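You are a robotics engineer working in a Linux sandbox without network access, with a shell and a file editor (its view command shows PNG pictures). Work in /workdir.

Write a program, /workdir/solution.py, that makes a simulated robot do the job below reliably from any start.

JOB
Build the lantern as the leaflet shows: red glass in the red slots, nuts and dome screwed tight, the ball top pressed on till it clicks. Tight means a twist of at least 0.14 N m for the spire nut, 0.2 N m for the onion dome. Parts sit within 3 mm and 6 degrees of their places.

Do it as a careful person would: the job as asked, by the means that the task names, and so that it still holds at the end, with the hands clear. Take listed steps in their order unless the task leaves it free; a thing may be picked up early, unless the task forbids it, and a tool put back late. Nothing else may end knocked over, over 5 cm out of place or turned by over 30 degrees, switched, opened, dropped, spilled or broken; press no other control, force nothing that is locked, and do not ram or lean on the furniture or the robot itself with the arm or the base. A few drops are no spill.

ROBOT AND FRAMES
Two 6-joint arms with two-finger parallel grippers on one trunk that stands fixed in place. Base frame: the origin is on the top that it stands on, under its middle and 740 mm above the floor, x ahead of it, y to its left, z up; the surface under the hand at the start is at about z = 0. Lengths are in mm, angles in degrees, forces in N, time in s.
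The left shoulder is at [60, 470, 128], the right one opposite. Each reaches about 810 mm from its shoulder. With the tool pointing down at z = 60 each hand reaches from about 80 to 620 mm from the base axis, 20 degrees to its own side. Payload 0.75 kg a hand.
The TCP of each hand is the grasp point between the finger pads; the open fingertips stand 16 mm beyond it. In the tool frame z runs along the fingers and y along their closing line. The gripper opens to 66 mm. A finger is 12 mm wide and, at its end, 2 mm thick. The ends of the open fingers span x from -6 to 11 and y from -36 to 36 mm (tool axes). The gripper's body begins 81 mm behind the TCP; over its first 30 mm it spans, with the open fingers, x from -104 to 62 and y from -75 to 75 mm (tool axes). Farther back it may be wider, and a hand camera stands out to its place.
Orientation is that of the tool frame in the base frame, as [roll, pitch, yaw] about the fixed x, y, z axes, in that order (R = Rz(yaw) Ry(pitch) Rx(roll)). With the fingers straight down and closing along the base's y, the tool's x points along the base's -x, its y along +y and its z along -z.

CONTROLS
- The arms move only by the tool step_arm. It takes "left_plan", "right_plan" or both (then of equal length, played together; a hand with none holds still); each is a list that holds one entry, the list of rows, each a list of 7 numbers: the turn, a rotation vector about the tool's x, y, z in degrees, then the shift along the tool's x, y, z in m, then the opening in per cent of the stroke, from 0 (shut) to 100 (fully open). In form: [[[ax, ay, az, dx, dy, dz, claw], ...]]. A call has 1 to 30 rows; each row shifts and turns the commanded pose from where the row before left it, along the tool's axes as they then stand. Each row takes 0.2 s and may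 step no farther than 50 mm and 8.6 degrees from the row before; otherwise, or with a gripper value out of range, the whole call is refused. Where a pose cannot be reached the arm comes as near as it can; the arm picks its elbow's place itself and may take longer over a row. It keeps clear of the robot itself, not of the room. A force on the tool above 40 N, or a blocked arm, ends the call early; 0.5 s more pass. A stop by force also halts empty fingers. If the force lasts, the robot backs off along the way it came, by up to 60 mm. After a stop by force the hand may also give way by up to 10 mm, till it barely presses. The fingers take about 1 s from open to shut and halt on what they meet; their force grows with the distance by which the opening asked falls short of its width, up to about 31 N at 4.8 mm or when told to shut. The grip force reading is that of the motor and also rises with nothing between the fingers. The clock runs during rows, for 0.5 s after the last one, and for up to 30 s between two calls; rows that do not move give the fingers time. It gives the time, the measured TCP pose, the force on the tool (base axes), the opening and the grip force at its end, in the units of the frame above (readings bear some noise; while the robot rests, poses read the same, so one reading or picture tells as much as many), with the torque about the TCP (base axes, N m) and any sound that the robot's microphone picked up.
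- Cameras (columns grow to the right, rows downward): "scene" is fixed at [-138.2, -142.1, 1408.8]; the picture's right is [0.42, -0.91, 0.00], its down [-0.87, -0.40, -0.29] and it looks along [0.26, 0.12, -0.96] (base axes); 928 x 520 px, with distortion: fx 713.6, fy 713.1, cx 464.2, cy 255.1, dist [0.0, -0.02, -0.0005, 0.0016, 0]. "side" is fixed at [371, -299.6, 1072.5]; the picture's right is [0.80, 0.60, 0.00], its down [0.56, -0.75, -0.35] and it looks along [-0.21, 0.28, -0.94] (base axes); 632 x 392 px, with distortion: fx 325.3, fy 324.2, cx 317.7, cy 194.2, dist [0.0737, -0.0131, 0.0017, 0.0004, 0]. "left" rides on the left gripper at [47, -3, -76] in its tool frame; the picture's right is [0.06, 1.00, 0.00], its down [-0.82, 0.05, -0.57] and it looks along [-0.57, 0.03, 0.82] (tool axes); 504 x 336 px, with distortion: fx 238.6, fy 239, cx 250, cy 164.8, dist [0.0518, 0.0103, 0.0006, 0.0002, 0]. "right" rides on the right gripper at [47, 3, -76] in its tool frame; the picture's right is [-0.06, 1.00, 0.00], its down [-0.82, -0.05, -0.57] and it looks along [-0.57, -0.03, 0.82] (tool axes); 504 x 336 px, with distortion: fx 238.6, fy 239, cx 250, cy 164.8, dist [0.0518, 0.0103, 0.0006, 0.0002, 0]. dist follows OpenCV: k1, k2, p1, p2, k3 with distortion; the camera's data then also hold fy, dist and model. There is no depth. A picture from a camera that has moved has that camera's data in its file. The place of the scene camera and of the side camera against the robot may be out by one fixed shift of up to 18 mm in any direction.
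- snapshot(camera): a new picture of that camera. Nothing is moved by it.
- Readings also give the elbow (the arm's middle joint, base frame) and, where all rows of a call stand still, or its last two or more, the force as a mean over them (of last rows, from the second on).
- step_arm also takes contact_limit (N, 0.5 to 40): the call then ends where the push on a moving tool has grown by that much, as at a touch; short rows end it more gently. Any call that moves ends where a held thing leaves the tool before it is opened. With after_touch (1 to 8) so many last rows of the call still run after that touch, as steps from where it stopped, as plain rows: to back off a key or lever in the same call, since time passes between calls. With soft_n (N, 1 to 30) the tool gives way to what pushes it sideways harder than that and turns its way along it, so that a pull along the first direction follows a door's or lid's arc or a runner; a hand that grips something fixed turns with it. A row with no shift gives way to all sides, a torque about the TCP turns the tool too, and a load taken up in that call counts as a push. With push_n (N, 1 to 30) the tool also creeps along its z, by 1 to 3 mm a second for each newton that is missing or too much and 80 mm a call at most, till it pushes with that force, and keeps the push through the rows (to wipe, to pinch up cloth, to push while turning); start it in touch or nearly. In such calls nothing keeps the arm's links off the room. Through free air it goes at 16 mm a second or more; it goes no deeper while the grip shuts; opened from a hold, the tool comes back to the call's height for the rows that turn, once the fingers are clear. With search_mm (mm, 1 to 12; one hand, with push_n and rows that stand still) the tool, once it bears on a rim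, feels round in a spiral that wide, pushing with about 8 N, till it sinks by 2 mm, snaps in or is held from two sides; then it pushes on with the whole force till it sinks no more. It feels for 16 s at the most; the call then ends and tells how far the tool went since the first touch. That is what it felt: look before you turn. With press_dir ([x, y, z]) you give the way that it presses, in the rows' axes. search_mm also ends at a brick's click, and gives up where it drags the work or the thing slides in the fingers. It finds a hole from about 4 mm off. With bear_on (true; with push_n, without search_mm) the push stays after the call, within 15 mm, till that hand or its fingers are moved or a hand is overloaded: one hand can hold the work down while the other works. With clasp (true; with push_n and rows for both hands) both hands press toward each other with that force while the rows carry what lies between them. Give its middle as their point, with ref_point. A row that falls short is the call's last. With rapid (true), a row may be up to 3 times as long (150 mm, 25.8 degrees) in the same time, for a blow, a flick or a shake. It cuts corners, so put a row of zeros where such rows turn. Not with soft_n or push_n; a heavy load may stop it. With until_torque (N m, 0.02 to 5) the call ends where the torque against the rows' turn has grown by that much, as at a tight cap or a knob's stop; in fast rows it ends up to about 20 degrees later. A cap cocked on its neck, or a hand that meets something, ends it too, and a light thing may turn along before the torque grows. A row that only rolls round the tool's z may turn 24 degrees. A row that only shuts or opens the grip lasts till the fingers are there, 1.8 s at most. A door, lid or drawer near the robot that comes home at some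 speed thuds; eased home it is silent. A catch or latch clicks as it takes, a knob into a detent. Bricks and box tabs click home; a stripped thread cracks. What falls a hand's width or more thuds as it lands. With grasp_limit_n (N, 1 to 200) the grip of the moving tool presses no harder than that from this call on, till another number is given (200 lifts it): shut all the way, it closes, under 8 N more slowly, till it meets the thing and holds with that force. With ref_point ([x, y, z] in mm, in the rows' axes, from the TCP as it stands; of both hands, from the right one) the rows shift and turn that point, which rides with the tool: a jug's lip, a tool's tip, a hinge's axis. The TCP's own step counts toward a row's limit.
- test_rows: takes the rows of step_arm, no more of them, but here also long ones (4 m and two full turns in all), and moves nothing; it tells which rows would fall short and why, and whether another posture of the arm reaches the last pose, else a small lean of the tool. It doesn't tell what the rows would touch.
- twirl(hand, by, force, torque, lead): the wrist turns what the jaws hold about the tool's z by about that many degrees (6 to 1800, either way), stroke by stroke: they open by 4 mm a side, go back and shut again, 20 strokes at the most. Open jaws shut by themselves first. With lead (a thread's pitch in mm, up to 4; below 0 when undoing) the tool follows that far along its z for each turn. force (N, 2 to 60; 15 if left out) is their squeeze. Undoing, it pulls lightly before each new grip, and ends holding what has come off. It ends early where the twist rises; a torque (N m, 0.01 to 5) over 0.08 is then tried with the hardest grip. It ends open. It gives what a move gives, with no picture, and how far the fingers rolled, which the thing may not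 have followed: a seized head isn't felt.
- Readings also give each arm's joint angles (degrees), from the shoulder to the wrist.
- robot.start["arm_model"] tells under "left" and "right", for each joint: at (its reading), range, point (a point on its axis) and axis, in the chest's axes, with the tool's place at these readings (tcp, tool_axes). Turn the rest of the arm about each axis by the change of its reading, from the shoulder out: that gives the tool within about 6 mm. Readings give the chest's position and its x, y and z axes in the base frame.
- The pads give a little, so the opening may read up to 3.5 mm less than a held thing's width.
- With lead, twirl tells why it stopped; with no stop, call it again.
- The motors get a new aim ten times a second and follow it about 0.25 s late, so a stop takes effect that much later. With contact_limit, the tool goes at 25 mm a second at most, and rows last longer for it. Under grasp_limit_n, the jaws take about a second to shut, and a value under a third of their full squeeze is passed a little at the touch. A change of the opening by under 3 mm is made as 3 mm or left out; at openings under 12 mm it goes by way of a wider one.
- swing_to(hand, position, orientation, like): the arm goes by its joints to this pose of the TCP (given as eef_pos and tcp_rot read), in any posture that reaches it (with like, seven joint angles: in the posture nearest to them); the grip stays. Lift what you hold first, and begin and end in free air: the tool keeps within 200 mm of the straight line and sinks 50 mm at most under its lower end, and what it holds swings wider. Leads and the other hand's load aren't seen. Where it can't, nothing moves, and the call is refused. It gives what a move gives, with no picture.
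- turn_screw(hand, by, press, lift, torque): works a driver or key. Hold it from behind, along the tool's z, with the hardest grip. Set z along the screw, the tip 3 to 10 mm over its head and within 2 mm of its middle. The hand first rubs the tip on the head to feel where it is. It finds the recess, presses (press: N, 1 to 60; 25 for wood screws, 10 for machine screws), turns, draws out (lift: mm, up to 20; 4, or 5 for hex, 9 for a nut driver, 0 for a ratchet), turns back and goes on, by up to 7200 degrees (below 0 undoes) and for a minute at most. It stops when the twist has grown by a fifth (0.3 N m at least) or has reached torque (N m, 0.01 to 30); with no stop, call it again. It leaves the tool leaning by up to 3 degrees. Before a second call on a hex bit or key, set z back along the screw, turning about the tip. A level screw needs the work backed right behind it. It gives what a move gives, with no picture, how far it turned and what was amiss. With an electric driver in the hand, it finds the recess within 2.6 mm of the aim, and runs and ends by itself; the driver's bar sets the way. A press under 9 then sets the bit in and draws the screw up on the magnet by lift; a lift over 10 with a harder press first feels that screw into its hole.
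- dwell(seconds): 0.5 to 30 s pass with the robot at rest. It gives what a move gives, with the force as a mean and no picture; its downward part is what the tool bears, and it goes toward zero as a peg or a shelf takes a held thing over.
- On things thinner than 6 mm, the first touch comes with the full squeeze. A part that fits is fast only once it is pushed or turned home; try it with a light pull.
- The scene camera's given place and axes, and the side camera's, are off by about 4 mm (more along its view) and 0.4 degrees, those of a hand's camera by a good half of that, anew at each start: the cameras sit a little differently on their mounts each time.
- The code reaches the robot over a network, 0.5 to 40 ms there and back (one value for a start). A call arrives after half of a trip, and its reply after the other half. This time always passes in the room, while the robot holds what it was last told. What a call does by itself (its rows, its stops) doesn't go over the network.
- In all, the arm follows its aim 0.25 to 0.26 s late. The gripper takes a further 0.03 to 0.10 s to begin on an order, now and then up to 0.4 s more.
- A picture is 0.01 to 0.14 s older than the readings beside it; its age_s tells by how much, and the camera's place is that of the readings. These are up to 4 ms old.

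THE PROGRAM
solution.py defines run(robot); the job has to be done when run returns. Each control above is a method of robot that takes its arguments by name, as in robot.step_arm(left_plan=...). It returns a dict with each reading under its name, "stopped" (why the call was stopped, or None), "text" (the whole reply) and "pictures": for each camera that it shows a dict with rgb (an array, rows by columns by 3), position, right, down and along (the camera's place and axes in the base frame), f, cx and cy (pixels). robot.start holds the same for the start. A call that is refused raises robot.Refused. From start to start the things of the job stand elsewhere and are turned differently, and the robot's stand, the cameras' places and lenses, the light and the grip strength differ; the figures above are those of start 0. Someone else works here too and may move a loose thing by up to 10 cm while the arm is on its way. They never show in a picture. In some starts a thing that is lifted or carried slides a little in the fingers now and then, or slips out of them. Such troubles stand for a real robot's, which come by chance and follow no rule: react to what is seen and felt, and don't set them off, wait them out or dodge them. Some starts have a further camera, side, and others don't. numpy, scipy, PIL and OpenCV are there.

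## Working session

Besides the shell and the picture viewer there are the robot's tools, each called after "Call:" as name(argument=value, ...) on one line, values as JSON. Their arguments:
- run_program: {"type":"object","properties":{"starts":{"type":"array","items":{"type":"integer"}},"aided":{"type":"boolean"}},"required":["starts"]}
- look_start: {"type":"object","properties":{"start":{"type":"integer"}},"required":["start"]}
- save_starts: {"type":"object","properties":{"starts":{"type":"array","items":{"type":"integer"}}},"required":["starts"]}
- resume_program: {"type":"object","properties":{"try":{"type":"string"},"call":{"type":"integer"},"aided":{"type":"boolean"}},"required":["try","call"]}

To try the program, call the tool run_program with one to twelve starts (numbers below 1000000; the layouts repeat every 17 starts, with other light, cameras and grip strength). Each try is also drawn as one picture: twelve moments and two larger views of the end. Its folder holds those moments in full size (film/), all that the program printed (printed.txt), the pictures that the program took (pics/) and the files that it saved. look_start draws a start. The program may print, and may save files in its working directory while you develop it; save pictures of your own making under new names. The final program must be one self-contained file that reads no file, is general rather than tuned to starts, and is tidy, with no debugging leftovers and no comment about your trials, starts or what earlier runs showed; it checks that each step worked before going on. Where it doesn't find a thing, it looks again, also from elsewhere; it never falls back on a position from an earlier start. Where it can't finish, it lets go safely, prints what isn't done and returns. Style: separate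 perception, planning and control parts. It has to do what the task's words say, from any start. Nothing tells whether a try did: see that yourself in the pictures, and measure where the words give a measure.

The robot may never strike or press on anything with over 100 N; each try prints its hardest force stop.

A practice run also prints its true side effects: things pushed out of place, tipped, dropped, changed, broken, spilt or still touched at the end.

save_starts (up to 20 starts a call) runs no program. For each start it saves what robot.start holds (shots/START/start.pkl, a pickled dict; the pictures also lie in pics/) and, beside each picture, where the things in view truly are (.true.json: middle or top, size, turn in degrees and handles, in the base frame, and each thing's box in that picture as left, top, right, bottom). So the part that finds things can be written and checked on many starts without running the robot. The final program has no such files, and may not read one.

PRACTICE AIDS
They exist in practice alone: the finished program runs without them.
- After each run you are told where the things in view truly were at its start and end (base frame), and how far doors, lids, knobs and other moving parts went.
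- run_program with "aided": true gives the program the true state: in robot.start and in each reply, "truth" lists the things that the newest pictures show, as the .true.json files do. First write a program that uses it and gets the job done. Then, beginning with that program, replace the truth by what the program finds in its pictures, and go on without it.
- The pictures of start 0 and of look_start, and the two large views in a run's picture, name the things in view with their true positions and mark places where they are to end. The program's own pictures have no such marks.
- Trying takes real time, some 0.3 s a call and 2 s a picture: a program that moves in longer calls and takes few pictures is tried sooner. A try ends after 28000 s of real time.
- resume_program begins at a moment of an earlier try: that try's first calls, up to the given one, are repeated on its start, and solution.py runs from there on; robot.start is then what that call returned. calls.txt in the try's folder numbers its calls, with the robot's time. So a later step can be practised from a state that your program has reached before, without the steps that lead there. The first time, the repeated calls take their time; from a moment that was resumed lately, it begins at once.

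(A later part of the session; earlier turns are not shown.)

```bash
cd /workdir && cat src/g_control.py src/h_lookout.py
```

```text
# ======================================================================================
# Control
# ======================================================================================

class Failure(Exception):
    """A step didn't work."""


class DeadEnd(Exception):
    """A step can't work, however often it is tried."""


class NoRoute(DeadEnd):
    """The planner knows no way to bring a part to a place."""


class Arm:
    """Moves one hand to true poses, by way of the estimate of its errors."""

    ROW_SHIFT, ROW_TURN = 42.0, 8.0
    TRIM_GAIN, TRIM_LIMIT = np.array([0.7, 0.7, 0.5, 0.3, 0.3, 0.6]), np.array([8, 8, 10, 1.5, 1.5, 2])
    DROOP, FRICTION = np.array([0, 0.3, 0.34, 0, 0.08, 0]), np.array([0.11, 0.55, 0.42, 0.24, 0.2, 0.14])

    def __init__(self, robot, world, side):
        self.robot, self.world, self.side = robot, world, side
        self.hand = world.hands[side]
        self.kinematics = self.hand.kinematics
        self.opening, self.sounds = FULL_OPENING, ""
        self.command, self.reply = self.hand.reading, robot.start
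        self.goal, self.sense, self.trim = self.hand.q, np.zeros(6), np.zeros(6)

    @property
    def tool(self):
        return self.world.pose(self.hand)

    @property
    def twist(self):
        """The torque against a clockwise turn of the upright tool."""
        return self.reply[self.side + "_wrist_torque"][2]

    def note(self, reply):
        self.reply = reply
        self.sounds += str(reply.get("heard", ""))
        for hand in self.world.hands.values():
            hand.read(reply)
        return reply

    def resync(self):
        """Makes the pose that the arm is at its commanded one."""
        self.command, self.goal = self.hand.reading, self.hand.q
        angles = Rotation.from_matrix(self.command[:3, :3]).as_euler("xyz", degrees=True)
        try:
            self.note(self.robot.swing_to(hand=self.side, position=self.command[:3, 3].tolist(), orientation=angles.tolist()))
        except self.robot.Refused as refusal:
            print(f"The {self.side} arm can't be reset here: {refusal}")

    def aim(self, T):
        """The joints, as the motors read them, that put the tool truly at T."""
        q = self.kinematics.joints(T)
        if q is None:
            raise Failure(f"a pose is out of the {self.side} arm's reach")
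        return q - self.world.joint_errors(self.hand, q)

    def send(self, poses, **options):
        """Commands one pose a row; tells whether the arm got to the last. Rows are rounded as the robot rounds them."""
        for first in range(0, len(poses), 30):
            rows = []
            for T in poses[first:first + 30]:
                twist = to_twist(inverse(self.command) @ T)
                shift, rotation = twist[:3].round(1), twist[3:].round(2)
                self.command = self.command @ from_twist(np.r_[shift, rotation])
                rows.append([*rotation.tolist(), *(shift / 1000).tolist(), 100 * self.opening / FULL_OPENING])
            reply = self.note(self.robot.step_arm(**{self.side + "_plan": [rows]}, **options))
            if reply["stopped"]:
                print(f"The {self.side} arm stopped: {reply['stopped']}")
                self.resync()
                return False
        return True

    def play(self, commands, **options):
        """Runs through commanded poses, in as many rows as it takes."""
        poses = [self.command]
        for command in commands:
            twist = to_twist(inverse(poses[-1]) @ command)
            count = 1 + int(max(np.linalg.norm(twist[:3]) / 49, np.linalg.norm(twist[3:]) / 8.5))
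            poses += [poses[-1] @ from_twist(twist * k / count) for k in range(1, count + 1)]
        return self.send(poses[1:], **options)

    def led(self, way):
        """Commanded poses for a list of joints; each joint is led by as much as weight and friction hold it back."""
        commands = []
        for q in way:
            self.sense = np.clip(self.sense + (q - self.goal) / 0.15, -1, 1)
            self.goal = q
            lead = self.sense * self.FRICTION - self.DROOP
            load = self.kinematics.sag(q)[0]
            lead[1] += 0.55 * abs(load) * self.sense[1] - 1.35 * load
            commands.append(self.kinematics.forward(np.clip(q + lead, JOINT_LOW - 3, JOINT_HIGH + 3)))
        return commands

    def relax(self):
        """Starts the next move from where the arm is, so that it no longer presses on anything."""
        self.goal, self.trim = self.hand.q, np.zeros(6)

    def follow(self, path, still=0):
        """Goes along straight lines between sets of true joints."""
        way = [self.hand.q]
        for q in path[1:]:
            start, goal = way[-1], self.aim(self.kinematics.forward(q))
            poses = [self.kinematics.forward(start + share * (goal - start)) for share in np.linspace(0, 1, 9)]
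            steps = np.array([to_twist(inverse(a) @ b) for a, b in zip(poses, poses[1:])])
            count = 1 + int(8 * max(np.linalg.norm(steps[:, :3], axis=1).max() / self.ROW_SHIFT,
                                    np.linalg.norm(steps[:, 3:], axis=1).max() / self.ROW_TURN))
            way += [start + (goal - start) * k / count for k in range(1, count + 1)]
        if len(way) > 1:
            way.insert(-1, 0.25 * way[-2] + 0.75 * way[-1])
            self.relax()
            commands = self.led(way[1:])
            if not self.play(commands + commands[-1:] * still):
                raise Failure(f"the {self.side} arm was stopped on its way")

    def travel(self, T, opening=None, still=1):
        """Goes to a pose on a way that is clear of everything."""
        wide = max(self.opening, opening or 0)
        space = Space(self.world, self.hand, self.hand.width if self.world.children(self.hand) else wide)
        goal = space.joints(T)
        path = None if goal is None else space.path(self.kinematics.joints(self.tool), goal)
        if path is None:
            raise Failure(f"the {self.side} arm has no clear way")
        self.opening = opening or self.opening
        self.follow(path, still)

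    def shift(self, shifts, speed=60.0):
        """Goes straight through poses that are shifted from the present one, as far as the arm reaches."""
        start, space, points = self.tool, Space(self.world, self.hand, self.hand.width), [np.zeros(3)]
        for shift in shifts:
            points += list(np.linspace(points[-1], shift, 2 + int(np.linalg.norm(shift - points[-1]) / speed / 0.2))[1:])
        poses = list(itertools.takewhile(lambda T: space.joints(T) is not None, (pose(p) @ start for p in points[1:])))
        self.relax()
        return not poses or self.play(self.led([self.aim(T) for T in poses]))

    def rise(self, height):
        return self.shift([-height * DOWN])

    def error(self, T, point):
        """How far a point that rides on the tool, and the tool's turn, are from where the pose T has them."""
        tool = self.tool
        return np.r_[carry(tool, point) - carry(T, point), to_twist(pose(rotation=tool[:3, :3] @ T[:3, :3].T))[3:]]

    def lower(self, T, point, speed=30.0, **options):
        """Goes straight to T, trimmed about a point on the tool by what earlier moves fell short of."""
        centre, start = carry(T, point), self.kinematics.forward(self.goal)
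        goal = self.kinematics.forward(self.aim(pose(centre) @ from_twist(self.trim) @ pose(-centre) @ T))
        twist = to_twist(inverse(start) @ goal)
        count = 1 + int(np.linalg.norm(twist[:3]) / speed / 0.2)
        way = [self.kinematics.joints(start @ from_twist(twist * k / count)) for k in range(1, count + 1)]
        return self.play(self.led(way), **options)

    def settle(self, T, point, heights, tolerance=(np.inf, np.inf, np.inf)):
        """Comes down over T through these heights, trimming away the error of the point at each.

        It goes on in a few small steps till the errors sideways, in height and in yaw are within the tolerance.
        """
        for k, height in enumerate([*heights, *(heights[-1] - 0.4 * np.arange(1, 5))]):
            goal = lifted(T, height)
            if not self.lower(goal, point):
                raise Failure(f"the {self.side} arm was stopped on its way down")
            error = self.error(goal, point)
            trace("settle", height, error, self.trim)
            if k >= len(heights) - 1 and np.all(np.abs([np.hypot(*error[:2]), error[2], error[5]]) < tolerance):
                return
            self.trim = np.clip(self.trim - error * self.TRIM_GAIN, -self.TRIM_LIMIT, self.TRIM_LIMIT)

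    def grip(self, opening, **options):
        self.opening = opening
        self.play([self.command] * (1 if opening else 2), **options)
        return self.hand.width

    def release(self, kind):
        """Stops pressing and opens just enough to be clear of a part."""
        self.relax()
        self.opening = min(kind.width + RELEASE, FULL_OPENING)
        self.play(self.led([self.goal] * 3))

    def push(self, force):
        """Pushes along the fingers for two seconds."""
        if self.send([self.command] * 10, push_n=force):
            self.resync()

    def roll(self, angle):
        """Turns the wrist's last joint to this angle."""
        change = angle - self.kinematics.joints(self.command)[5]
        self.goal = np.r_[self.goal[:5], angle]
        steps = np.linspace(0, change, 2 + int(abs(change) / 23.5))[1:]
        if not self.send([self.command @ turn(2, step) for step in steps]):
            raise Failure(f"the {self.side} wrist was stopped")

    def view(self):
        return View(self.hand, self.robot.snapshot(camera=self.side)["pictures"][self.side])

# ======================================================================================
# Skills: looking
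# ======================================================================================

SCAN = [(70, 370, 270, 15), (68, 320, 300, -10), (65, 220, 265, -15), (10, 220, 265, -15), (12, 330, 300, -8),
        (12, 370, 270, 20), (42, 380, 270, 10)]
LEAST_MATCH, LEAST_OVERLAP = 0.3, 0.62


class Lookout:
    """Finds things with the hand cameras and keeps the world up to date."""

    def __init__(self, robot):
        self.world = World(robot.start)
        self.arms = [Arm(robot, self.world, side) for side in ("left", "right")]
        for arm in self.arms:
            arm.resync()

    def park(self, arm):
        if np.abs(arm.hand.q - PARKED).max() > 12:
            arm.travel(arm.kinematics.forward(PARKED), still=0)

    def use(self, arm):
        """Gets the other arm out of this one's way."""
        for other in self.arms:
            if other is not arm:
                self.park(other)
        return arm

    def observe(self, view, thing, *spreads):
        """Fits a thing to a view and tells how well it matches, or 0; where it does, the world is updated.

        The spreads are covariances of moves that it may have made, the likelier ones first.
        """
        best, merit, moved = None, -np.inf, None
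        for spread in spreads or [np.zeros((6, 6))]:
            fit = self.world.fit(view, thing, spread)
            if fit and fit.cost < 30 and fit.match - 0.004 * fit.cost > merit + 0.05 + 2 / fit.count:
                best, merit, moved = fit, fit.match - 0.004 * fit.cost, spread
        trace_fit(self.world, view, thing, best, [s is moved for s in spreads])
        if best is None or best.match < LEAST_MATCH:
            return 0.0
        self.world.loosen(thing, moved)
        self.world.absorb(view, thing, best)
        return best.match

    @staticmethod
    def look_from(arm, T):
        """A list with the view from a tool pose, or an empty one where the arm doesn't get there."""
        if T is None:
            return []
        try:
            arm.travel(T, FULL_OPENING)
        except Failure as failure:
            print(f"Trouble: {failure}.")
            return []
        return [arm.view()]

    def scan(self, swing=0.0):
        """Pictures of the whole table from high above."""
        views = []
        for arm in self.arms:
            if self.world.children(arm.hand):
                continue
            self.use(arm)
            for direction, radius, height, tilt in SCAN:
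                direction = -np.sign(arm.kinematics.shoulder[1]) * (direction + swing)
                foot = arm.kinematics.shoulder * (1, 1, 0)
                views += self.look_from(arm, pose(foot + polar(radius, direction, height)) @ pointing(direction, tilt, swing))
        return views

    def close_views(self, point, distance, slants, without=(), arm=None):
        """Pictures of a point from several sides."""
        views = []
        nearest = sorted(self.arms, key=lambda a: np.linalg.norm(a.kinematics.shoulder - point) + 80 * self.is_parked(a))
        arm = self.use(arm or next(a for a in nearest if not self.world.children(a.hand)))
        for slant in slants:
            cameras = [self.world.pose(view.hand.camera, view) for view in views]
            options = (viewpoint(self.world, arm.hand, point, distance * k, slant, cameras, without) for k in (1, 1.3, 1.7, 2.2))
            T = next((option for option in options if option is not None), None)
            views += self.look_from(arm, T)
        return views

    @staticmethod
    def is_parked(arm):
        return np.abs(arm.hand.q - PARKED).max() < 12

    def find_base(self, base, views):
        """Finds the base in single views, as the arms' errors are not known yet."""
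        candidates = [(score, view, T) for view in views
                      for score, T in Survey(self.world, [view], TABLE_AREA, 5).candidates(BASE, BASE.shape, 2)]
        rough, fits = np.diag([5, 5, 8, 2, 2, 3]) ** 2, []
        for score, view, T in sorted(candidates, key=lambda c: -c[0])[:12]:
            self.world.put(base, None, T, np.zeros(6))
            fit = locate(view.picture, BASE.shape, self.world.relative(base, view.hand.camera, view), rough,
                         self.world.in_view(view, [base]))
            trace("base candidate", score, T[:2, 3], fit and fit.match, fit and fit.count)
            if fit and fit.match > LEAST_MATCH:
                fits.append((fit.match * min(fit.count, 500) ** 0.3, view, T, fit))
        base.lost = True
        if fits:
            _, view, T, fit = max(fits, key=lambda f: f[0])
            self.world.put(base, None, T, level_spread(T, 25, 5, lean=0.05))
            self.world.absorb(view, base, fit)
        return not base.lost

    def find_surroundings(self, leaflet, views):
        """Notes the leaflet and the walls, which the arms have to keep clear of."""
        leaflet.lost = True
        score, T = Survey(self.world, views, TABLE_AREA, 5).candidates(LEAFLET, LEAFLET.shape)[0]
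        trace("leaflet", score, T[:2, 3], heading(T[:, 0]))
        if score > 0.3:
            self.world.put(leaflet, None, T, np.zeros(6))

    def calibrate(self, arm, base):
        """Learns a hand's errors from pictures of the base at many angles."""
        self.use(arm)
        views, way = [], 1 if arm.hand.q[5] < 0 else -1
        for roll, distance, slant in ((0, 260, 15), (-55, 220, 35), (-110, 230, 10), (-160, 220, 30),
                                      (-30, 200, 45), (50, 230, 5), (110, 210, 40), (160, 230, 15)):
            centre = carry(self.world.pose(base), (0, 0, 45))
            cameras = [self.world.pose(view.hand.camera, view) for view in views]
            T = viewpoint(self.world, arm.hand, centre, distance, slant, cameras, [base], way * roll)
            views += [view for view in self.look_from(arm, T) if self.observe(view, base)]
        return views

    def find_first(self, base, leaflet):
        """Finds the base and calibrates both hands on it; returns the views from above and those of the base."""
        for swing in (0, 8, -8):
            base.lost = True
            views = self.scan(swing)
            if self.find_base(base, views):
                self.find_surroundings(leaflet, views)
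                close = [self.calibrate(arm, base) for arm in self.arms[::-1]]
                if min(map(len, close)) >= 4:
                    close = sum(close, [])
                    self.resolve_sixth_turn(base, close[::3])
                    self.find_surroundings(leaflet, views + close)
                    return views, close
        raise DeadEnd("can't make out the base")

    def resolve_sixth_turn(self, thing, views):
        gain = sixth_turn_gain(self.world, views, thing)
        trace("sixth turn gain", thing.kind.name, gain)
        if gain > 0:
            T = self.world.pose(thing) @ turn(2, 60)
            self.world.put(thing, None, T, level_spread(T, 2, 1, lean=0.05))
            for view in views:
                self.observe(view, thing)

    def settle_on(self, thing, T, views):
        """Puts a found thing into the world and fits it to the views that show it best; without a match it stays lost."""
        big, shape = is_big(thing.kind.shape), self.world.assembly(thing)
        known = thing.rest[:2, 3].any() and self.world.children(thing)
        if known:
            change = heading(T[:, 0]) - heading(thing.rest[:, 0])
            T = T @ turn(2, wrap(change, 60 if thing.kind is BASE else 180) - change)
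        self.world.put(thing, None, T, level_spread(T, 4 if big else 2, 2 if big else 10))
        shown = [view for view in views if overlap(self.world, view, shape, T, [thing, *self.world.children(thing)])]
        shown.sort(key=lambda view: np.linalg.norm(self.world.relative(thing, view.hand.camera, view)[:3, 3]))
        seen = [view for view in shown[:4] if self.observe(view, thing)]
        thing.lost = not seen
        if seen and thing.kind.period == 120 and not known:
            self.resolve_sixth_turn(thing, seen)

    def discover_big(self, things, views, area):
        survey = Survey(self.world, views, area, 4)
        options = [(score, thing, T) for thing in things for score, T in survey.candidates(thing.kind, thing.kind.shape, 2)]
        taken = []
        for score, thing, T in sorted(options, key=lambda option: -option[0]):
            trace("big", thing.kind.name, score, T[:2, 3])
            if thing.lost and score > 0.6 and all(np.linalg.norm(T[:2, 3] - p) > 50 for p in taken):
                self.settle_on(thing, T, views)
                taken.append(T[:2, 3])

    def identify(self, point, things, views):
        """Which of some lost small things the views show near a point, if any; it is put into the world."""
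        options, survey = [], Survey(self.world, views, (point[:2] - 85, point[:2] + 85), 1.0)
        for thing in {thing.kind: thing for thing in things}.values():
            for _, T in survey.candidates(thing.kind, thing.kind.shape, around=point):
                overlaps = [overlap(self.world, view, thing.kind.shape, T) for view in views]
                options.append((np.mean([o for o in overlaps if o is not None] or 0), thing, T))
        trace("identify", point, [(t.kind.name, round(s, 2), round(T[2, 2])) for s, t, T in options])
        score, thing, T = max(options, key=lambda option: option[0])
        if score < LEAST_OVERLAP:
            return None
        self.settle_on(thing, T, views)
        return None if thing.lost else thing

    def discover_small(self, things, views, area):
        """Looks closely at the likely places of lost small things; returns those at which none was found."""
        survey, spots, empty = Survey(self.world, views, area, 2.5), [], []
        for kind in {thing.kind.name: thing.kind for thing in things}.values():
            for score, T in survey.candidates(kind, kind.shape, 2 + sum(t.kind is kind for t in things)):
                spots.append((score, carry(T, kind.shape.centre), kind.width / 2))
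        distinct = []
        for score, point, radius in sorted(spots, key=lambda spot: -spot[0]):
            if score > 0.3 and all(np.linalg.norm((point - p)[:2]) > r + radius for _, p, r in distinct):
                distinct.append((score, point, radius))
        while distinct and any(thing.lost for thing in things):
            here = min(self.arms, key=self.is_parked).tool[:3, 3]
            distinct.sort(key=lambda spot: np.linalg.norm(spot[1] - here) / 1000 - min(spot[0], 0.6))
            score, point, _ = distinct.pop(0)
            trace("spot", score, point)
            close = self.close_views(point, 165, (20, 30))
            if not close or not self.identify(point, [thing for thing in things if thing.lost], close):
                empty.append(point)
        return empty

    def discover(self, things, views, area=TABLE_AREA):
        big = [thing for thing in things if thing.lost and is_big(thing.kind.shape)]
        small = [thing for thing in things if thing.lost and thing not in big]
        if big:
            self.discover_big(big, views, area)
        return self.discover_small(small, views, area) if small else []

    def search_near(self, things, point):
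        """Looks for lost things round a point."""
        views = self.close_views(point * (1, 1, 0), 300, (10, 25, 25))
        self.discover(things, views, np.clip((point[:2] - 300, point[:2] + 300), *TABLE_AREA))

    def find(self, things, places=()):
        """Finds lost things: round the places where they were last seen, else anywhere on the table."""
        places = list(places)
        for swing in (8, -8, 0):
            for point in places[:3]:
                if any(thing.lost for thing in things):
                    self.search_near(things, point)
            if not any(thing.lost for thing in things):
                return
            places = self.discover(things, self.scan(swing))
        missing = [thing.kind.name for thing in things if thing.lost]
        if missing:
            raise DeadEnd("can't find: " + ", ".join(missing))

    def confirm(self, thing):
        """Whether new pictures from nearby show a thing where it is believed to be."""
        views = self.close_views(carry(self.world.pose(thing), thing.kind.shape.centre), 150 + thing.kind.shape.radius,
                                 (20, 35), [thing, *self.world.children(thing)])
        return np.mean([self.observe(view, thing, level_spread(self.world.pose(thing), 1, 1)) for view in views] or 0) > 0.45

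    def find_again(self, thing):
        self.find([thing], [self.world.lose(thing)])
```

```bash
cd /workdir && cat src/i_handling.py src/j_fastening.py src/z_job.py
```

```text
# ======================================================================================
# Skills: handling
# ======================================================================================

class Missing(Failure):
    """A thing is not where it was believed to be."""

    def __init__(self, thing, where):
        super().__init__(f"the {thing.kind.name} is not {where}")
        self.thing = thing


class Handler:
    """Takes parts and fits them, checking each stage."""

    def __init__(self, lookout):
        self.lookout, self.world = lookout, lookout.world

    def arm_of(self, hand):
        return next(arm for arm in self.lookout.arms if arm.hand is hand)

    def observe_host(self, view, host, without=()):
        """Measures the rack or the lantern that a part stands on or is to go on."""
        for root in [thing for thing in lineage(host) if thing.parent is None]:
            T = self.world.pose(root)
            tops = [t for t in self.world.present(without) if t.kind in (ROOF, DOME) and root in lineage(t)]
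            matches = [self.lookout.observe(view, root, level_spread(T, 0.2, 0.1, 0, 0), level_spread(T, 3, 3, 0, 0))]
            matches += [self.lookout.observe(view, top, level_spread(np.eye(4), 0.1, 0.05, 0, 0)) for top in tops]
            if root.kind is BASE and max(matches) < 0.4 and any(self.world.shows(view, t) for t in [root, *tops]):
                raise Missing(root, "where it was")

    def observe_loose(self, view, part):
        """Measures a part that is about to be taken."""
        self.observe_host(view, part.parent)
        T = self.world.pose(part)
        spreads = [level_spread(T, 0.7, 1.0, 0.1, 0.3)] + ([] if part.parent else [level_spread(T, 5, 12, 0.1, 0.3)])
        if not self.lookout.observe(view, part, *spreads):
            raise Missing(part, "where it was")

    def grip_spread(self, part, sigmas):
        """The covariance of a held part that may shift and turn about the grip, with sigmas in the tool's axes."""
        about = pose((0, 0, part.kind.grip_height), part.rest[:3, :3].T)
        return adjoint(about) @ np.diag(np.square(sigmas)) @ adjoint(about).T

    def attach(self, part, hand):
        """Notes a part as held: the fingers have centred it and lined it up."""
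        T = self.world.relative(part, hand)
        grip_point = carry(T, (0, 0, part.kind.grip_height))
        z = unit(T[:3, 2] * (1, 0, 1))
        y = np.array([0, np.sign(T[1, 1]), 0]) if part.kind is PANEL else unit(np.cross(z, T[:3, 0]))
        T = pose(grip_point * (1, 0, 1), np.array([np.cross(y, z), y, z]).T) @ pose((0, 0, -part.kind.grip_height))
        self.world.put(part, hand, T, np.zeros(6))
        self.world.loosen(part, self.grip_spread(part, (0.7, 0.3, 0.7, 0.4, 1.0, 1.0 if part.kind is ROOF else 0.3)))

    @staticmethod
    def holds(arm, part):
        return arm.opening == 0 and max(part.kind.width - 4, 0.3) < arm.hand.width < part.kind.width + 2

    def check_width(self, arm, part):
        if not self.holds(arm, part):
            raise Missing(part, f"in the {arm.side} hand")

    def take(self, arm, part, move):
        kind, way = part.kind, part.place.way(self.world) if part.place else [-35 * DOWN]
        pad = carry(inverse(move.grip), (0, 0, kind.grip_height))
        arm.sounds = ""
        arm.travel(lifted(self.world.pose(part) @ move.grip, HOVER), kind.opening)
        self.observe_loose(arm.view(), part)
        arm.settle(self.world.pose(part) @ move.grip, pad, (18, 8))
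        self.observe_loose(arm.view(), part)
        arm.settle(self.world.pose(part) @ move.grip, pad, (4, 0.5), (1.0, 1.2, 2.0))
        width = arm.grip(0)
        trace("gripped", kind.name, width, arm.reply[arm.side + "_grip_force"])
        self.check_width(arm, part)
        self.attach(part, arm.hand)
        arm.shift(way)
        trace("lifted", arm.hand.width, self.world.pose(part)[:3, 3])
        self.check_width(arm, part)

    def check_held(self, arm, part, host):
        """Measures how a part sits in the fingers, and the host that it is to go on."""
        self.check_width(arm, part)
        view = arm.view()
        self.observe_host(view, host)
        twist = 1.0 if part.kind is ROOF else 0.05
        seen = self.lookout.observe(view, part, self.grip_spread(part, (0.4, 0.05, 0.7, 0.1, 1.2, twist / 2)),
                                    self.grip_spread(part, (2.5, 0.1, 4.0, 0.3, 6.0, 3 * twist)))
        trace("held", seen, arm.hand.width, self.world.x[part.index], "spread", self.world.spread(part, host))
        return seen

    def tool_for(self, arm, part, move, shift=(0, 0, 0)):
        """The tool pose that puts a held part on its seat, and the part's foot in the tool frame."""
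        held = self.world.relative(part, arm.hand)
        return pose(shift) @ self.world.pose(move.place.host) @ move.seat @ inverse(held), held[:3, 3]

    def height_over(self, part, move):
        return (self.world.pose(part) - self.world.pose(move.place.host) @ move.seat)[2, 3]

    def align(self, arm, part, move, shift=(0, 0, 0)):
        """Holds a part just over the height where it starts to enter its place."""
        entry = move.place.entry
        arm.settle(*self.tool_for(arm, part, move, shift), [entry + 12])
        self.check_held(arm, part, move.place.host)
        arm.settle(*self.tool_for(arm, part, move, shift), (entry + 8.5, entry + 5.5, entry + 3),
                   (0.6, 2.5, 0.4 if part.kind is ROOF else 1.5))

    def sink(self, arm, part, move, height, shift=(0, 0, 0), speed=20.0):
        """Commands a held part down to a height over its seat and tells which it has reached."""
        T, foot = self.tool_for(arm, part, move, shift)
        arm.lower(lifted(T, height), foot, speed)
        self.check_width(arm, part)
        trace("sink", height, "reached", self.height_over(part, move), arm.error(lifted(T, height), foot), arm.reply[arm.side + "_force"])
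        return self.height_over(part, move)

    def bring(self, arm, part, move):
        """Carries a held part to its place and stops over it."""
        way = move.place.way(self.world)
        arm.travel(self.tool_for(arm, part, move, way[-1])[0], still=0)
        if len(way) > 1:
            arm.settle(*self.tool_for(arm, part, move, way[1]), (8, 4))
            self.check_held(arm, part, move.place.host)
            arm.settle(*self.tool_for(arm, part, move, way[1]), [2])

    def enter(self, arm, part, move, shift):
        """Lowers a held part onto its place; tells whether it went in rather than coming down on a rim."""
        entry, stop = move.place.entry, move.place.stop
        self.align(arm, part, move, shift)
        inside = max(entry - 4, 0.55 * entry + 0.45 * stop)
        return any(self.sink(arm, part, move, entry - depth, shift) < inside for depth in (6, 10))

    def slide_home(self, arm, part, move):
        """Lowers a guided part to its stop, rocking it where it binds; tells whether it got there."""
        stop = move.place.stop
        heights = np.arange(move.place.entry - 30, 5, -30)
        if len(heights):
            arm.settle(*self.tool_for(arm, part, move), heights)
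        for radius in (1.5, 3.0):
            if self.sink(arm, part, move, stop - 4) < stop + 1.5:
                return True
            middle = arm.command
            arm.play([pose(polar(radius, 60 * k)) @ middle for k in range(7)] + [middle])
            trace("rocked", radius, self.height_over(part, move))
        self.check_held(arm, part, move.place.host)
        return self.height_over(part, move) < stop + 2.5

    def insert(self, arm, part, move):
        """Puts a held part into its place and keeps hold of it; where it doesn't go in, it is lifted and aimed anew."""
        self.bring(arm, part, move)
        if move.place.host is None:
            self.align(arm, part, move)
            self.sink(arm, part, move, -2)
            return
        for k in range(9):
            shift = polar(0 if k < 2 else 0.6 + 0.15 * k, 137.5 * k)
            if self.enter(arm, part, move, shift) and self.slide_home(arm, part, move):
                return
            arm.rise(move.place.entry + 14 - self.height_over(part, move))
        raise Failure(f"the {part.kind.name} doesn't go into its place")

    def note_placed(self, part, move):
        place, rest = move.place, move.place.rest
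        if is_upright(rest):
            rest = planar(*rest[:2, 3], heading(move.seat[:, 0]), rest[2, 3] + place.stop)
        self.world.put(part, place.host, rest, (1, 1, 1.5, 0.7, 0.7, 0.5) if place.host else level_spread(rest, 2.5, 3))
        part.place = place

    def let_go(self, arm, part):
        arm.release(part.kind)
        arm.rise(HOVER)

    def check_placed(self, arm, part):
        view = arm.view()
        self.observe_host(view, part.parent, [part])
        seen = self.lookout.observe(view, part)
        trace("placed", part.kind.name, seen, self.world.x[part.index])
        if not seen:
            raise Missing(part, "where it was put")

# ======================================================================================
# Skills: fastening
# ======================================================================================

STROKE = 165.0


class Thread:
    """How a part is screwed on.

    stride: the turn between two checks of the twist near the seat. step: the turn between them when tightening.
    tight: the twist reading, in N m, that counts as tight, with a margin. plenty: the one at which tightening ends.
    aside: how far off the tool's axis the part is taken for tightening, as it creeps along the pads.
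    """

    def __init__(self, stride, step, tight, plenty, aside):
        self.stride, self.step, self.tight, self.plenty, self.aside = stride, step, tight, plenty, aside


THREADS = {NUT: Thread(46, 8, 0.165, 0.24, 2.8), DOME: Thread(18, 4, 0.27, 0.33, 2.0)}


class Fastener:
    """Screws and presses parts home that sit at the start of their threads or pegs."""

    def __init__(self, handler):
        self.handler, self.lookout, self.world = handler, handler.lookout, handler.world

    def measure(self, arm, part):
        """The height of a part over its seat."""
        view = arm.view()
        self.handler.observe_host(view, part.parent, [part])
        if not self.lookout.observe(view, part, np.diag([0.1, 0.1, 1.0, 0.1, 0.1, 0]) ** 2):
            raise Missing(part, "on the lantern")
        return (self.world.pose(part) - part.place.pose(self.world))[2, 3]

    def over(self, arm, part):
        """The upright tool pose that grips a part with the wrist turned as it is."""
        x, y, z = self.world.pose(part)[:3, 3]
        return planar(x, y, heading(-arm.tool[:, 0]), z) @ grip_pose(part.kind, 0, 0)

    def regrip(self, arm, part, roll, aside=0.3):
        """Lets go, turns the wrist back and takes the part anew, with its axis this far off the tool's."""
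        arm.release(part.kind)
        arm.roll(roll)
        height = self.measure(arm, part)
        arm.settle(self.over(arm, part) @ pose((-aside, 0, 0)), np.array([0, 0, 10.0]), [0.5], (1.0, 2.0, 3.0))
        arm.grip(0)
        self.handler.check_width(arm, part)
        trace("regrip", height, self.world.relative(part, arm.hand)[:3, 3])
        return height

    def run_down(self, arm, stride):
        """One stroke; tells whether it ended at a rising twist."""
        twists = []
        for angle in np.arange(STROKE, arm.hand.q[5] + 5, -stride)[::-1]:
            arm.roll(angle)
            twists.append(arm.twist)
            if arm.twist > 0.12:
                break
        trace("run", np.array(twists), arm.hand.width)
        return max(twists, default=0) > 0.12

    def tighten(self, arm, thread):
        """Turns on in small steps, till the twist is plenty or the pads slip; tells the twist that was reached."""
        twists, axis = [], pose((thread.aside, 0, 0))
        arm.relax()
        arm.play(arm.led([arm.goal]))
        while len(twists) * thread.step < 64 and sum(twist > thread.plenty for twist in twists) < 2:
            arm.play([arm.command @ axis @ turn(2, thread.step) @ inverse(axis)])
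            twists.append(arm.twist)
        trace("tighten", np.array(twists), arm.hand.width)
        return np.mean(sorted(twists)[-3:])

    def screw(self, arm, part):
        thread, tries = THREADS[part.kind], 0
        self.run_down(arm, thread.stride)
        for _ in range(16):
            height = self.regrip(arm, part, -STROKE)
            if self.run_down(arm, 165 if part.kind is NUT and height > 1.5 else thread.stride):
                self.regrip(arm, part, -30.0, thread.aside)
                if self.tighten(arm, thread) > thread.tight:
                    return
                tries += 1
                if tries == 4:
                    break
        raise Failure(f"the {part.kind.name} doesn't get tight")

    @staticmethod
    def push_till_click(arm, forces):
        for force in [*forces, None]:
            if "snap" in arm.sounds or "click" in arm.sounds:
                return True
            if force:
                arm.push(force)
                trace("push", force, arm.sounds, arm.hand.width)
        return False

    def press(self, arm, part):
        """Presses the ball till it clicks: held at first, then with the fingertips on its top."""
        if self.push_till_click(arm, (13, 16)):
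            return
        self.handler.let_go(arm, part)
        self.measure(arm, part)
        arm.grip(12.5)
        arm.settle(self.over(arm, part), np.array([0, 0, FINGERTIP]), (28, 22, 17.5), (0.8, 2.0, 3.0))
        clicked = self.push_till_click(arm, (16, 20, 25))
        arm.rise(10)
        if not clicked:
            raise Failure(f"the {part.kind.name} doesn't click")

    def fasten(self, arm, part, move):
        if not self.handler.holds(arm, part):
            arm.travel(lifted(self.world.pose(part) @ move.grip, HOVER), part.kind.opening)
            self.regrip(arm, part, arm.hand.q[5])
        (self.press if part.kind is BALL else self.screw)(arm, part)
        self.handler.let_go(arm, part)

# ======================================================================================
# The job
# ======================================================================================

class Job:
    """The steps of the leaflet, and what to do when one of them goes wrong."""

    TRIES = 12

    def __init__(self, robot):
        self.lookout = Lookout(robot)
        self.world = self.lookout.world
        self.handler = Handler(self.lookout)
        self.fastener = Fastener(self.handler)
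        self.base, self.leaflet = self.world.add(BASE), self.world.add(LEAFLET)
        self.racks = [self.world.add(COLUMN_RACK), self.world.add(PANEL_RACK)]
        for rack, kind, yaw, entry, sigmas in zip(self.racks, (COLUMN, PANEL), (0, 60), (PEG, 10),
                                                  ((1, 1, 0.2, 0.5, 0.5, 0), (1, 0.5, 0.3, 2.5, 0.3, 1))):
            for k in range(6):
                part = self.world.add(kind)
                self.world.put(part, rack, rack_place(k, yaw), sigmas)
                part.place = Place(rack, part.rest, entry)
        for kind in (ROOF, SOCKET, CANDLE, DOME, BALL, NUT, NUT, NUT):
            self.world.add(kind)
        self.red_slots, self.red_panels = [], []

    def parts(self, kind):
        return [thing for thing in self.world.things if thing.kind is kind]

    def survey(self):
        """Calibrates the hands on the base, finds everything and tells the colours."""
        lookout, world = self.lookout, self.world
        views, close = lookout.find_first(self.base, self.leaflet)
        world.far_wall, world.right_wall = table_edges(world, views)
        self.red_slots = red_slots(world, close, self.base)
        loose = [thing for thing in world.things if thing.lost and thing is not self.leaflet]
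        lookout.find(loose, lookout.discover(loose, views + close))
        self.red_panels = red_panels(world, views + close, self.parts(PANEL))
        trace_survey(self)

    def steps(self):
        """The leaflet's steps: like parts, and the places that they go to."""
        base, (roof,), (dome,) = self.base, self.parts(ROOF), self.parts(DOME)
        rods = [Place(base, rod_place(k, PLATE_TOP), (SHORT_ROD if k % 2 else LONG_ROD) - PLATE_TOP) for k in range(6)]
        slots = [Place(base, slot_place(k), SLOT_TOP - PLATE_TOP, polar(12, 60 * k + 30)) for k in range(6)]
        return [
            (self.parts(SOCKET), [Place(base, planar(0, 0, 0, PLATE_TOP), 6)]),
            (self.parts(CANDLE), [Place(base, planar(0, 0, 0, PLATE_TOP + 11), 17)]),
            (self.parts(COLUMN), rods),
            (self.red_panels, [slots[k] for k in self.red_slots]),
            ([p for p in self.parts(PANEL) if p not in self.red_panels], [slots[k] for k in range(6) if k not in self.red_slots]),
            ([roof], [Place(base, planar(0, 0, 0, COLUMN_TOP), LONG_ROD - COLUMN_TOP)]),
            (self.parts(NUT), [Place(base, rod_place(k, ROOF_TOP), LONG_ROD - ROOF_TOP, stop=5.2) for k in (0, 2, 4)]),
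            ([dome], [Place(roof, planar(0, 0, 0, DOME_SEAT), NECK_TOP - DOME_SEAT, stop=2.3)]),
            (self.parts(BALL), [Place(dome, planar(0, 0, 0, SHOULDER), SPIKE_TOP - SHOULDER, stop=1.3)]),
        ]

    def build(self):
        steps = self.steps()
        for (parts, places), following in zip(steps, steps[1:] + [None]):
            if parts[0].kind is ROOF:
                self.stand_up(*following)
            self.fit_all(parts, places)

    def stand_up(self, nuts, places):
        """Stands the nuts up while there is still room round the lantern; those that can't be reached yet have to wait."""
        for nut in nuts:
            try:
                self.work_on(nut, places[0], [], lambda: not nut.lost and is_upright(self.world.pose(nut)))
            except NoRoute as failure:
                print(failure)

    def fit_all(self, parts, places):
        """Fits like parts to like places, first those that are far from the nearer arm; the others serve as stations."""
        def distance(T, hand):
            return np.linalg.norm(T[:3, 3] - hand.kinematics.shoulder)

        near, far = sorted(self.world.hands.values(), key=lambda hand: sum(distance(self.world.pose(p), hand) for p in parts))
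        free = [place for place in places if not any(part.fitted and part.place.same_as(place) for part in parts)]
        free.sort(key=lambda place: -distance(place.pose(self.world), near))
        while free:
            loose = sorted((part for part in parts if not part.fitted), key=lambda part: distance(self.world.pose(part), far))
            for goal, part in itertools.product(free, loose):
                try:
                    self.work_on(part, goal, [place for place in free if place is not goal], lambda: part.fitted)
                except NoRoute as failure:
                    print(failure)
                    if part.place not in free:
                        continue
                    part.fitted = True
                free.remove(part.place)
                trace_done(self, part)
                break
            else:
                raise DeadEnd(f"no {parts[0].kind.name} can be brought to its place")

    def plan(self, part, goal, others):
        taken = [thing.place for thing in self.world.things]
        racked = part.kind in (COLUMN, PANEL) and is_upright(self.world.pose(part))
        stations = [place for place in others if place not in taken] if racked else free_spots(self.world, part, goal)
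        move = plan_route(self.world, part, goal, stations)
        if move.hand is None:
            raise NoRoute(f"no arm can bring this {part.kind.name} to that place")
        trace("move", part.kind.name, move.hand.side, move.cost, "tilt", -np.arcsin(move.grip[2, 0]) / RAD, "direct", move.place is goal, (self.world.pose(move.place.host) @ move.seat)[:3, 3])
        return move

    def work_on(self, part, goal, others, done):
        """Moves a part on towards its goal till done() holds, recovering from what goes wrong."""
        move, source, trouble = None, part.place, None
        for _ in range(self.TRIES):
            try:
                if trouble:
                    self.recover(self.handler.arm_of(move.hand), part, trouble, [move.place, source])
                trouble = None
                if done():
                    return
                if part.parent not in self.world.hands.values() and part.place is not goal:
                    move, source = self.plan(part, goal, others), part.place
                self.carry_out(part, move, goal)
            except Failure as failure:
                print(f"Trouble: {failure}.")
                trace_trouble(self, part, failure)
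                trouble = failure
        raise DeadEnd(f"the {part.kind.name} can't be fitted")

    def carry_out(self, part, move, goal):
        """Does what is left to do of a move."""
        handler = self.handler
        arm = self.lookout.use(handler.arm_of(move.hand))
        if part.place is not move.place:
            if part.parent is not arm.hand:
                handler.take(arm, part, move)
            handler.insert(arm, part, move)
            handler.note_placed(part, move)
            if not move.place.stop:
                handler.let_go(arm, part)
                handler.check_placed(arm, part)
        if move.place.stop:
            self.fastener.fasten(arm, part, move)
        part.fitted = move.place is goal

    def recover(self, arm, part, failure, places):
        """Draws the hand back and finds out where things are; a part may have stayed on or fallen onto one of the places."""
        held = part.parent is arm.hand and self.handler.holds(arm, part)
        missing = failure.thing if isinstance(failure, Missing) else None
        if part.parent is arm.hand and not held:
            missing = part
        foot = self.world.pose(part)[:3, 3]
        near = [place for place in places if place and place.host and np.linalg.norm((place.pose(self.world)[:3, 3] - foot)[:2]) < 25]
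        if not held and arm.opening < part.kind.width:
            arm.release(part.kind)
        arm.rise(max([HOVER] + [place.pose(self.world)[2, 3] + place.entry + 25 - foot[2] for place in near if held]))
        if missing is part:
            self.find_part(part, near)
        elif missing and not self.lookout.confirm(missing):
            self.lookout.find_again(missing)
        self.lookout.find([thing for thing in self.world.things if thing.lost and thing is not self.leaflet])

    def find_part(self, part, places):
        """Looks for a part on some places, and then on the table."""
        last = self.world.pose(part)
        for place in places:
            self.world.put(part, place.host, lifted(place.rest, place.stop / 2), (1, 1, 2, 1, 1, 0.5))
            part.place = place
            root = next(thing for thing in lineage(part) if thing.parent is None)
            if root is not self.base and not self.lookout.confirm(root):
                self.lookout.find_again(root)
            if self.lookout.confirm(part):
                return
        self.world.put(part, None, last, np.zeros(6))
        self.lookout.find_again(part)

    def clear_hands(self):
        """Sets down whatever is still held, and parks the arms."""
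        for arm in self.lookout.arms:
            for part in self.world.children(arm.hand):
                spot = free_spots(self.world, part, Place(None, self.world.pose(part)), 1)[0]
                move = Move(0, arm.hand, None, spot, spot.rest @ turn(2, heading(self.world.pose(part)[:, 0])))
                try:
                    self.handler.insert(self.lookout.use(arm), part, move)
                except Failure as failure:
                    print(f"Trouble: {failure}.")
                self.handler.note_placed(part, move)
            if arm.opening == 0:
                arm.grip(min(arm.hand.width + RELEASE, FULL_OPENING))
                arm.rise(HOVER)
        for arm in self.lookout.arms:
            self.lookout.park(arm)

    def undone(self):
        return [thing.kind.name for thing in self.world.things if thing.kind.width and not thing.fitted]


def run(robot):
    job = Job(robot)
    for stage in ((job.survey, job.build), (job.clear_hands,)):
        try:
            for step in stage:
                step()
        except (Failure, DeadEnd, robot.Refused) as failure:
            print(f"Stopped: {failure}.")
    print("Not fitted: " + ", ".join(job.undone()) if job.undone() else "The lantern is built.")
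```

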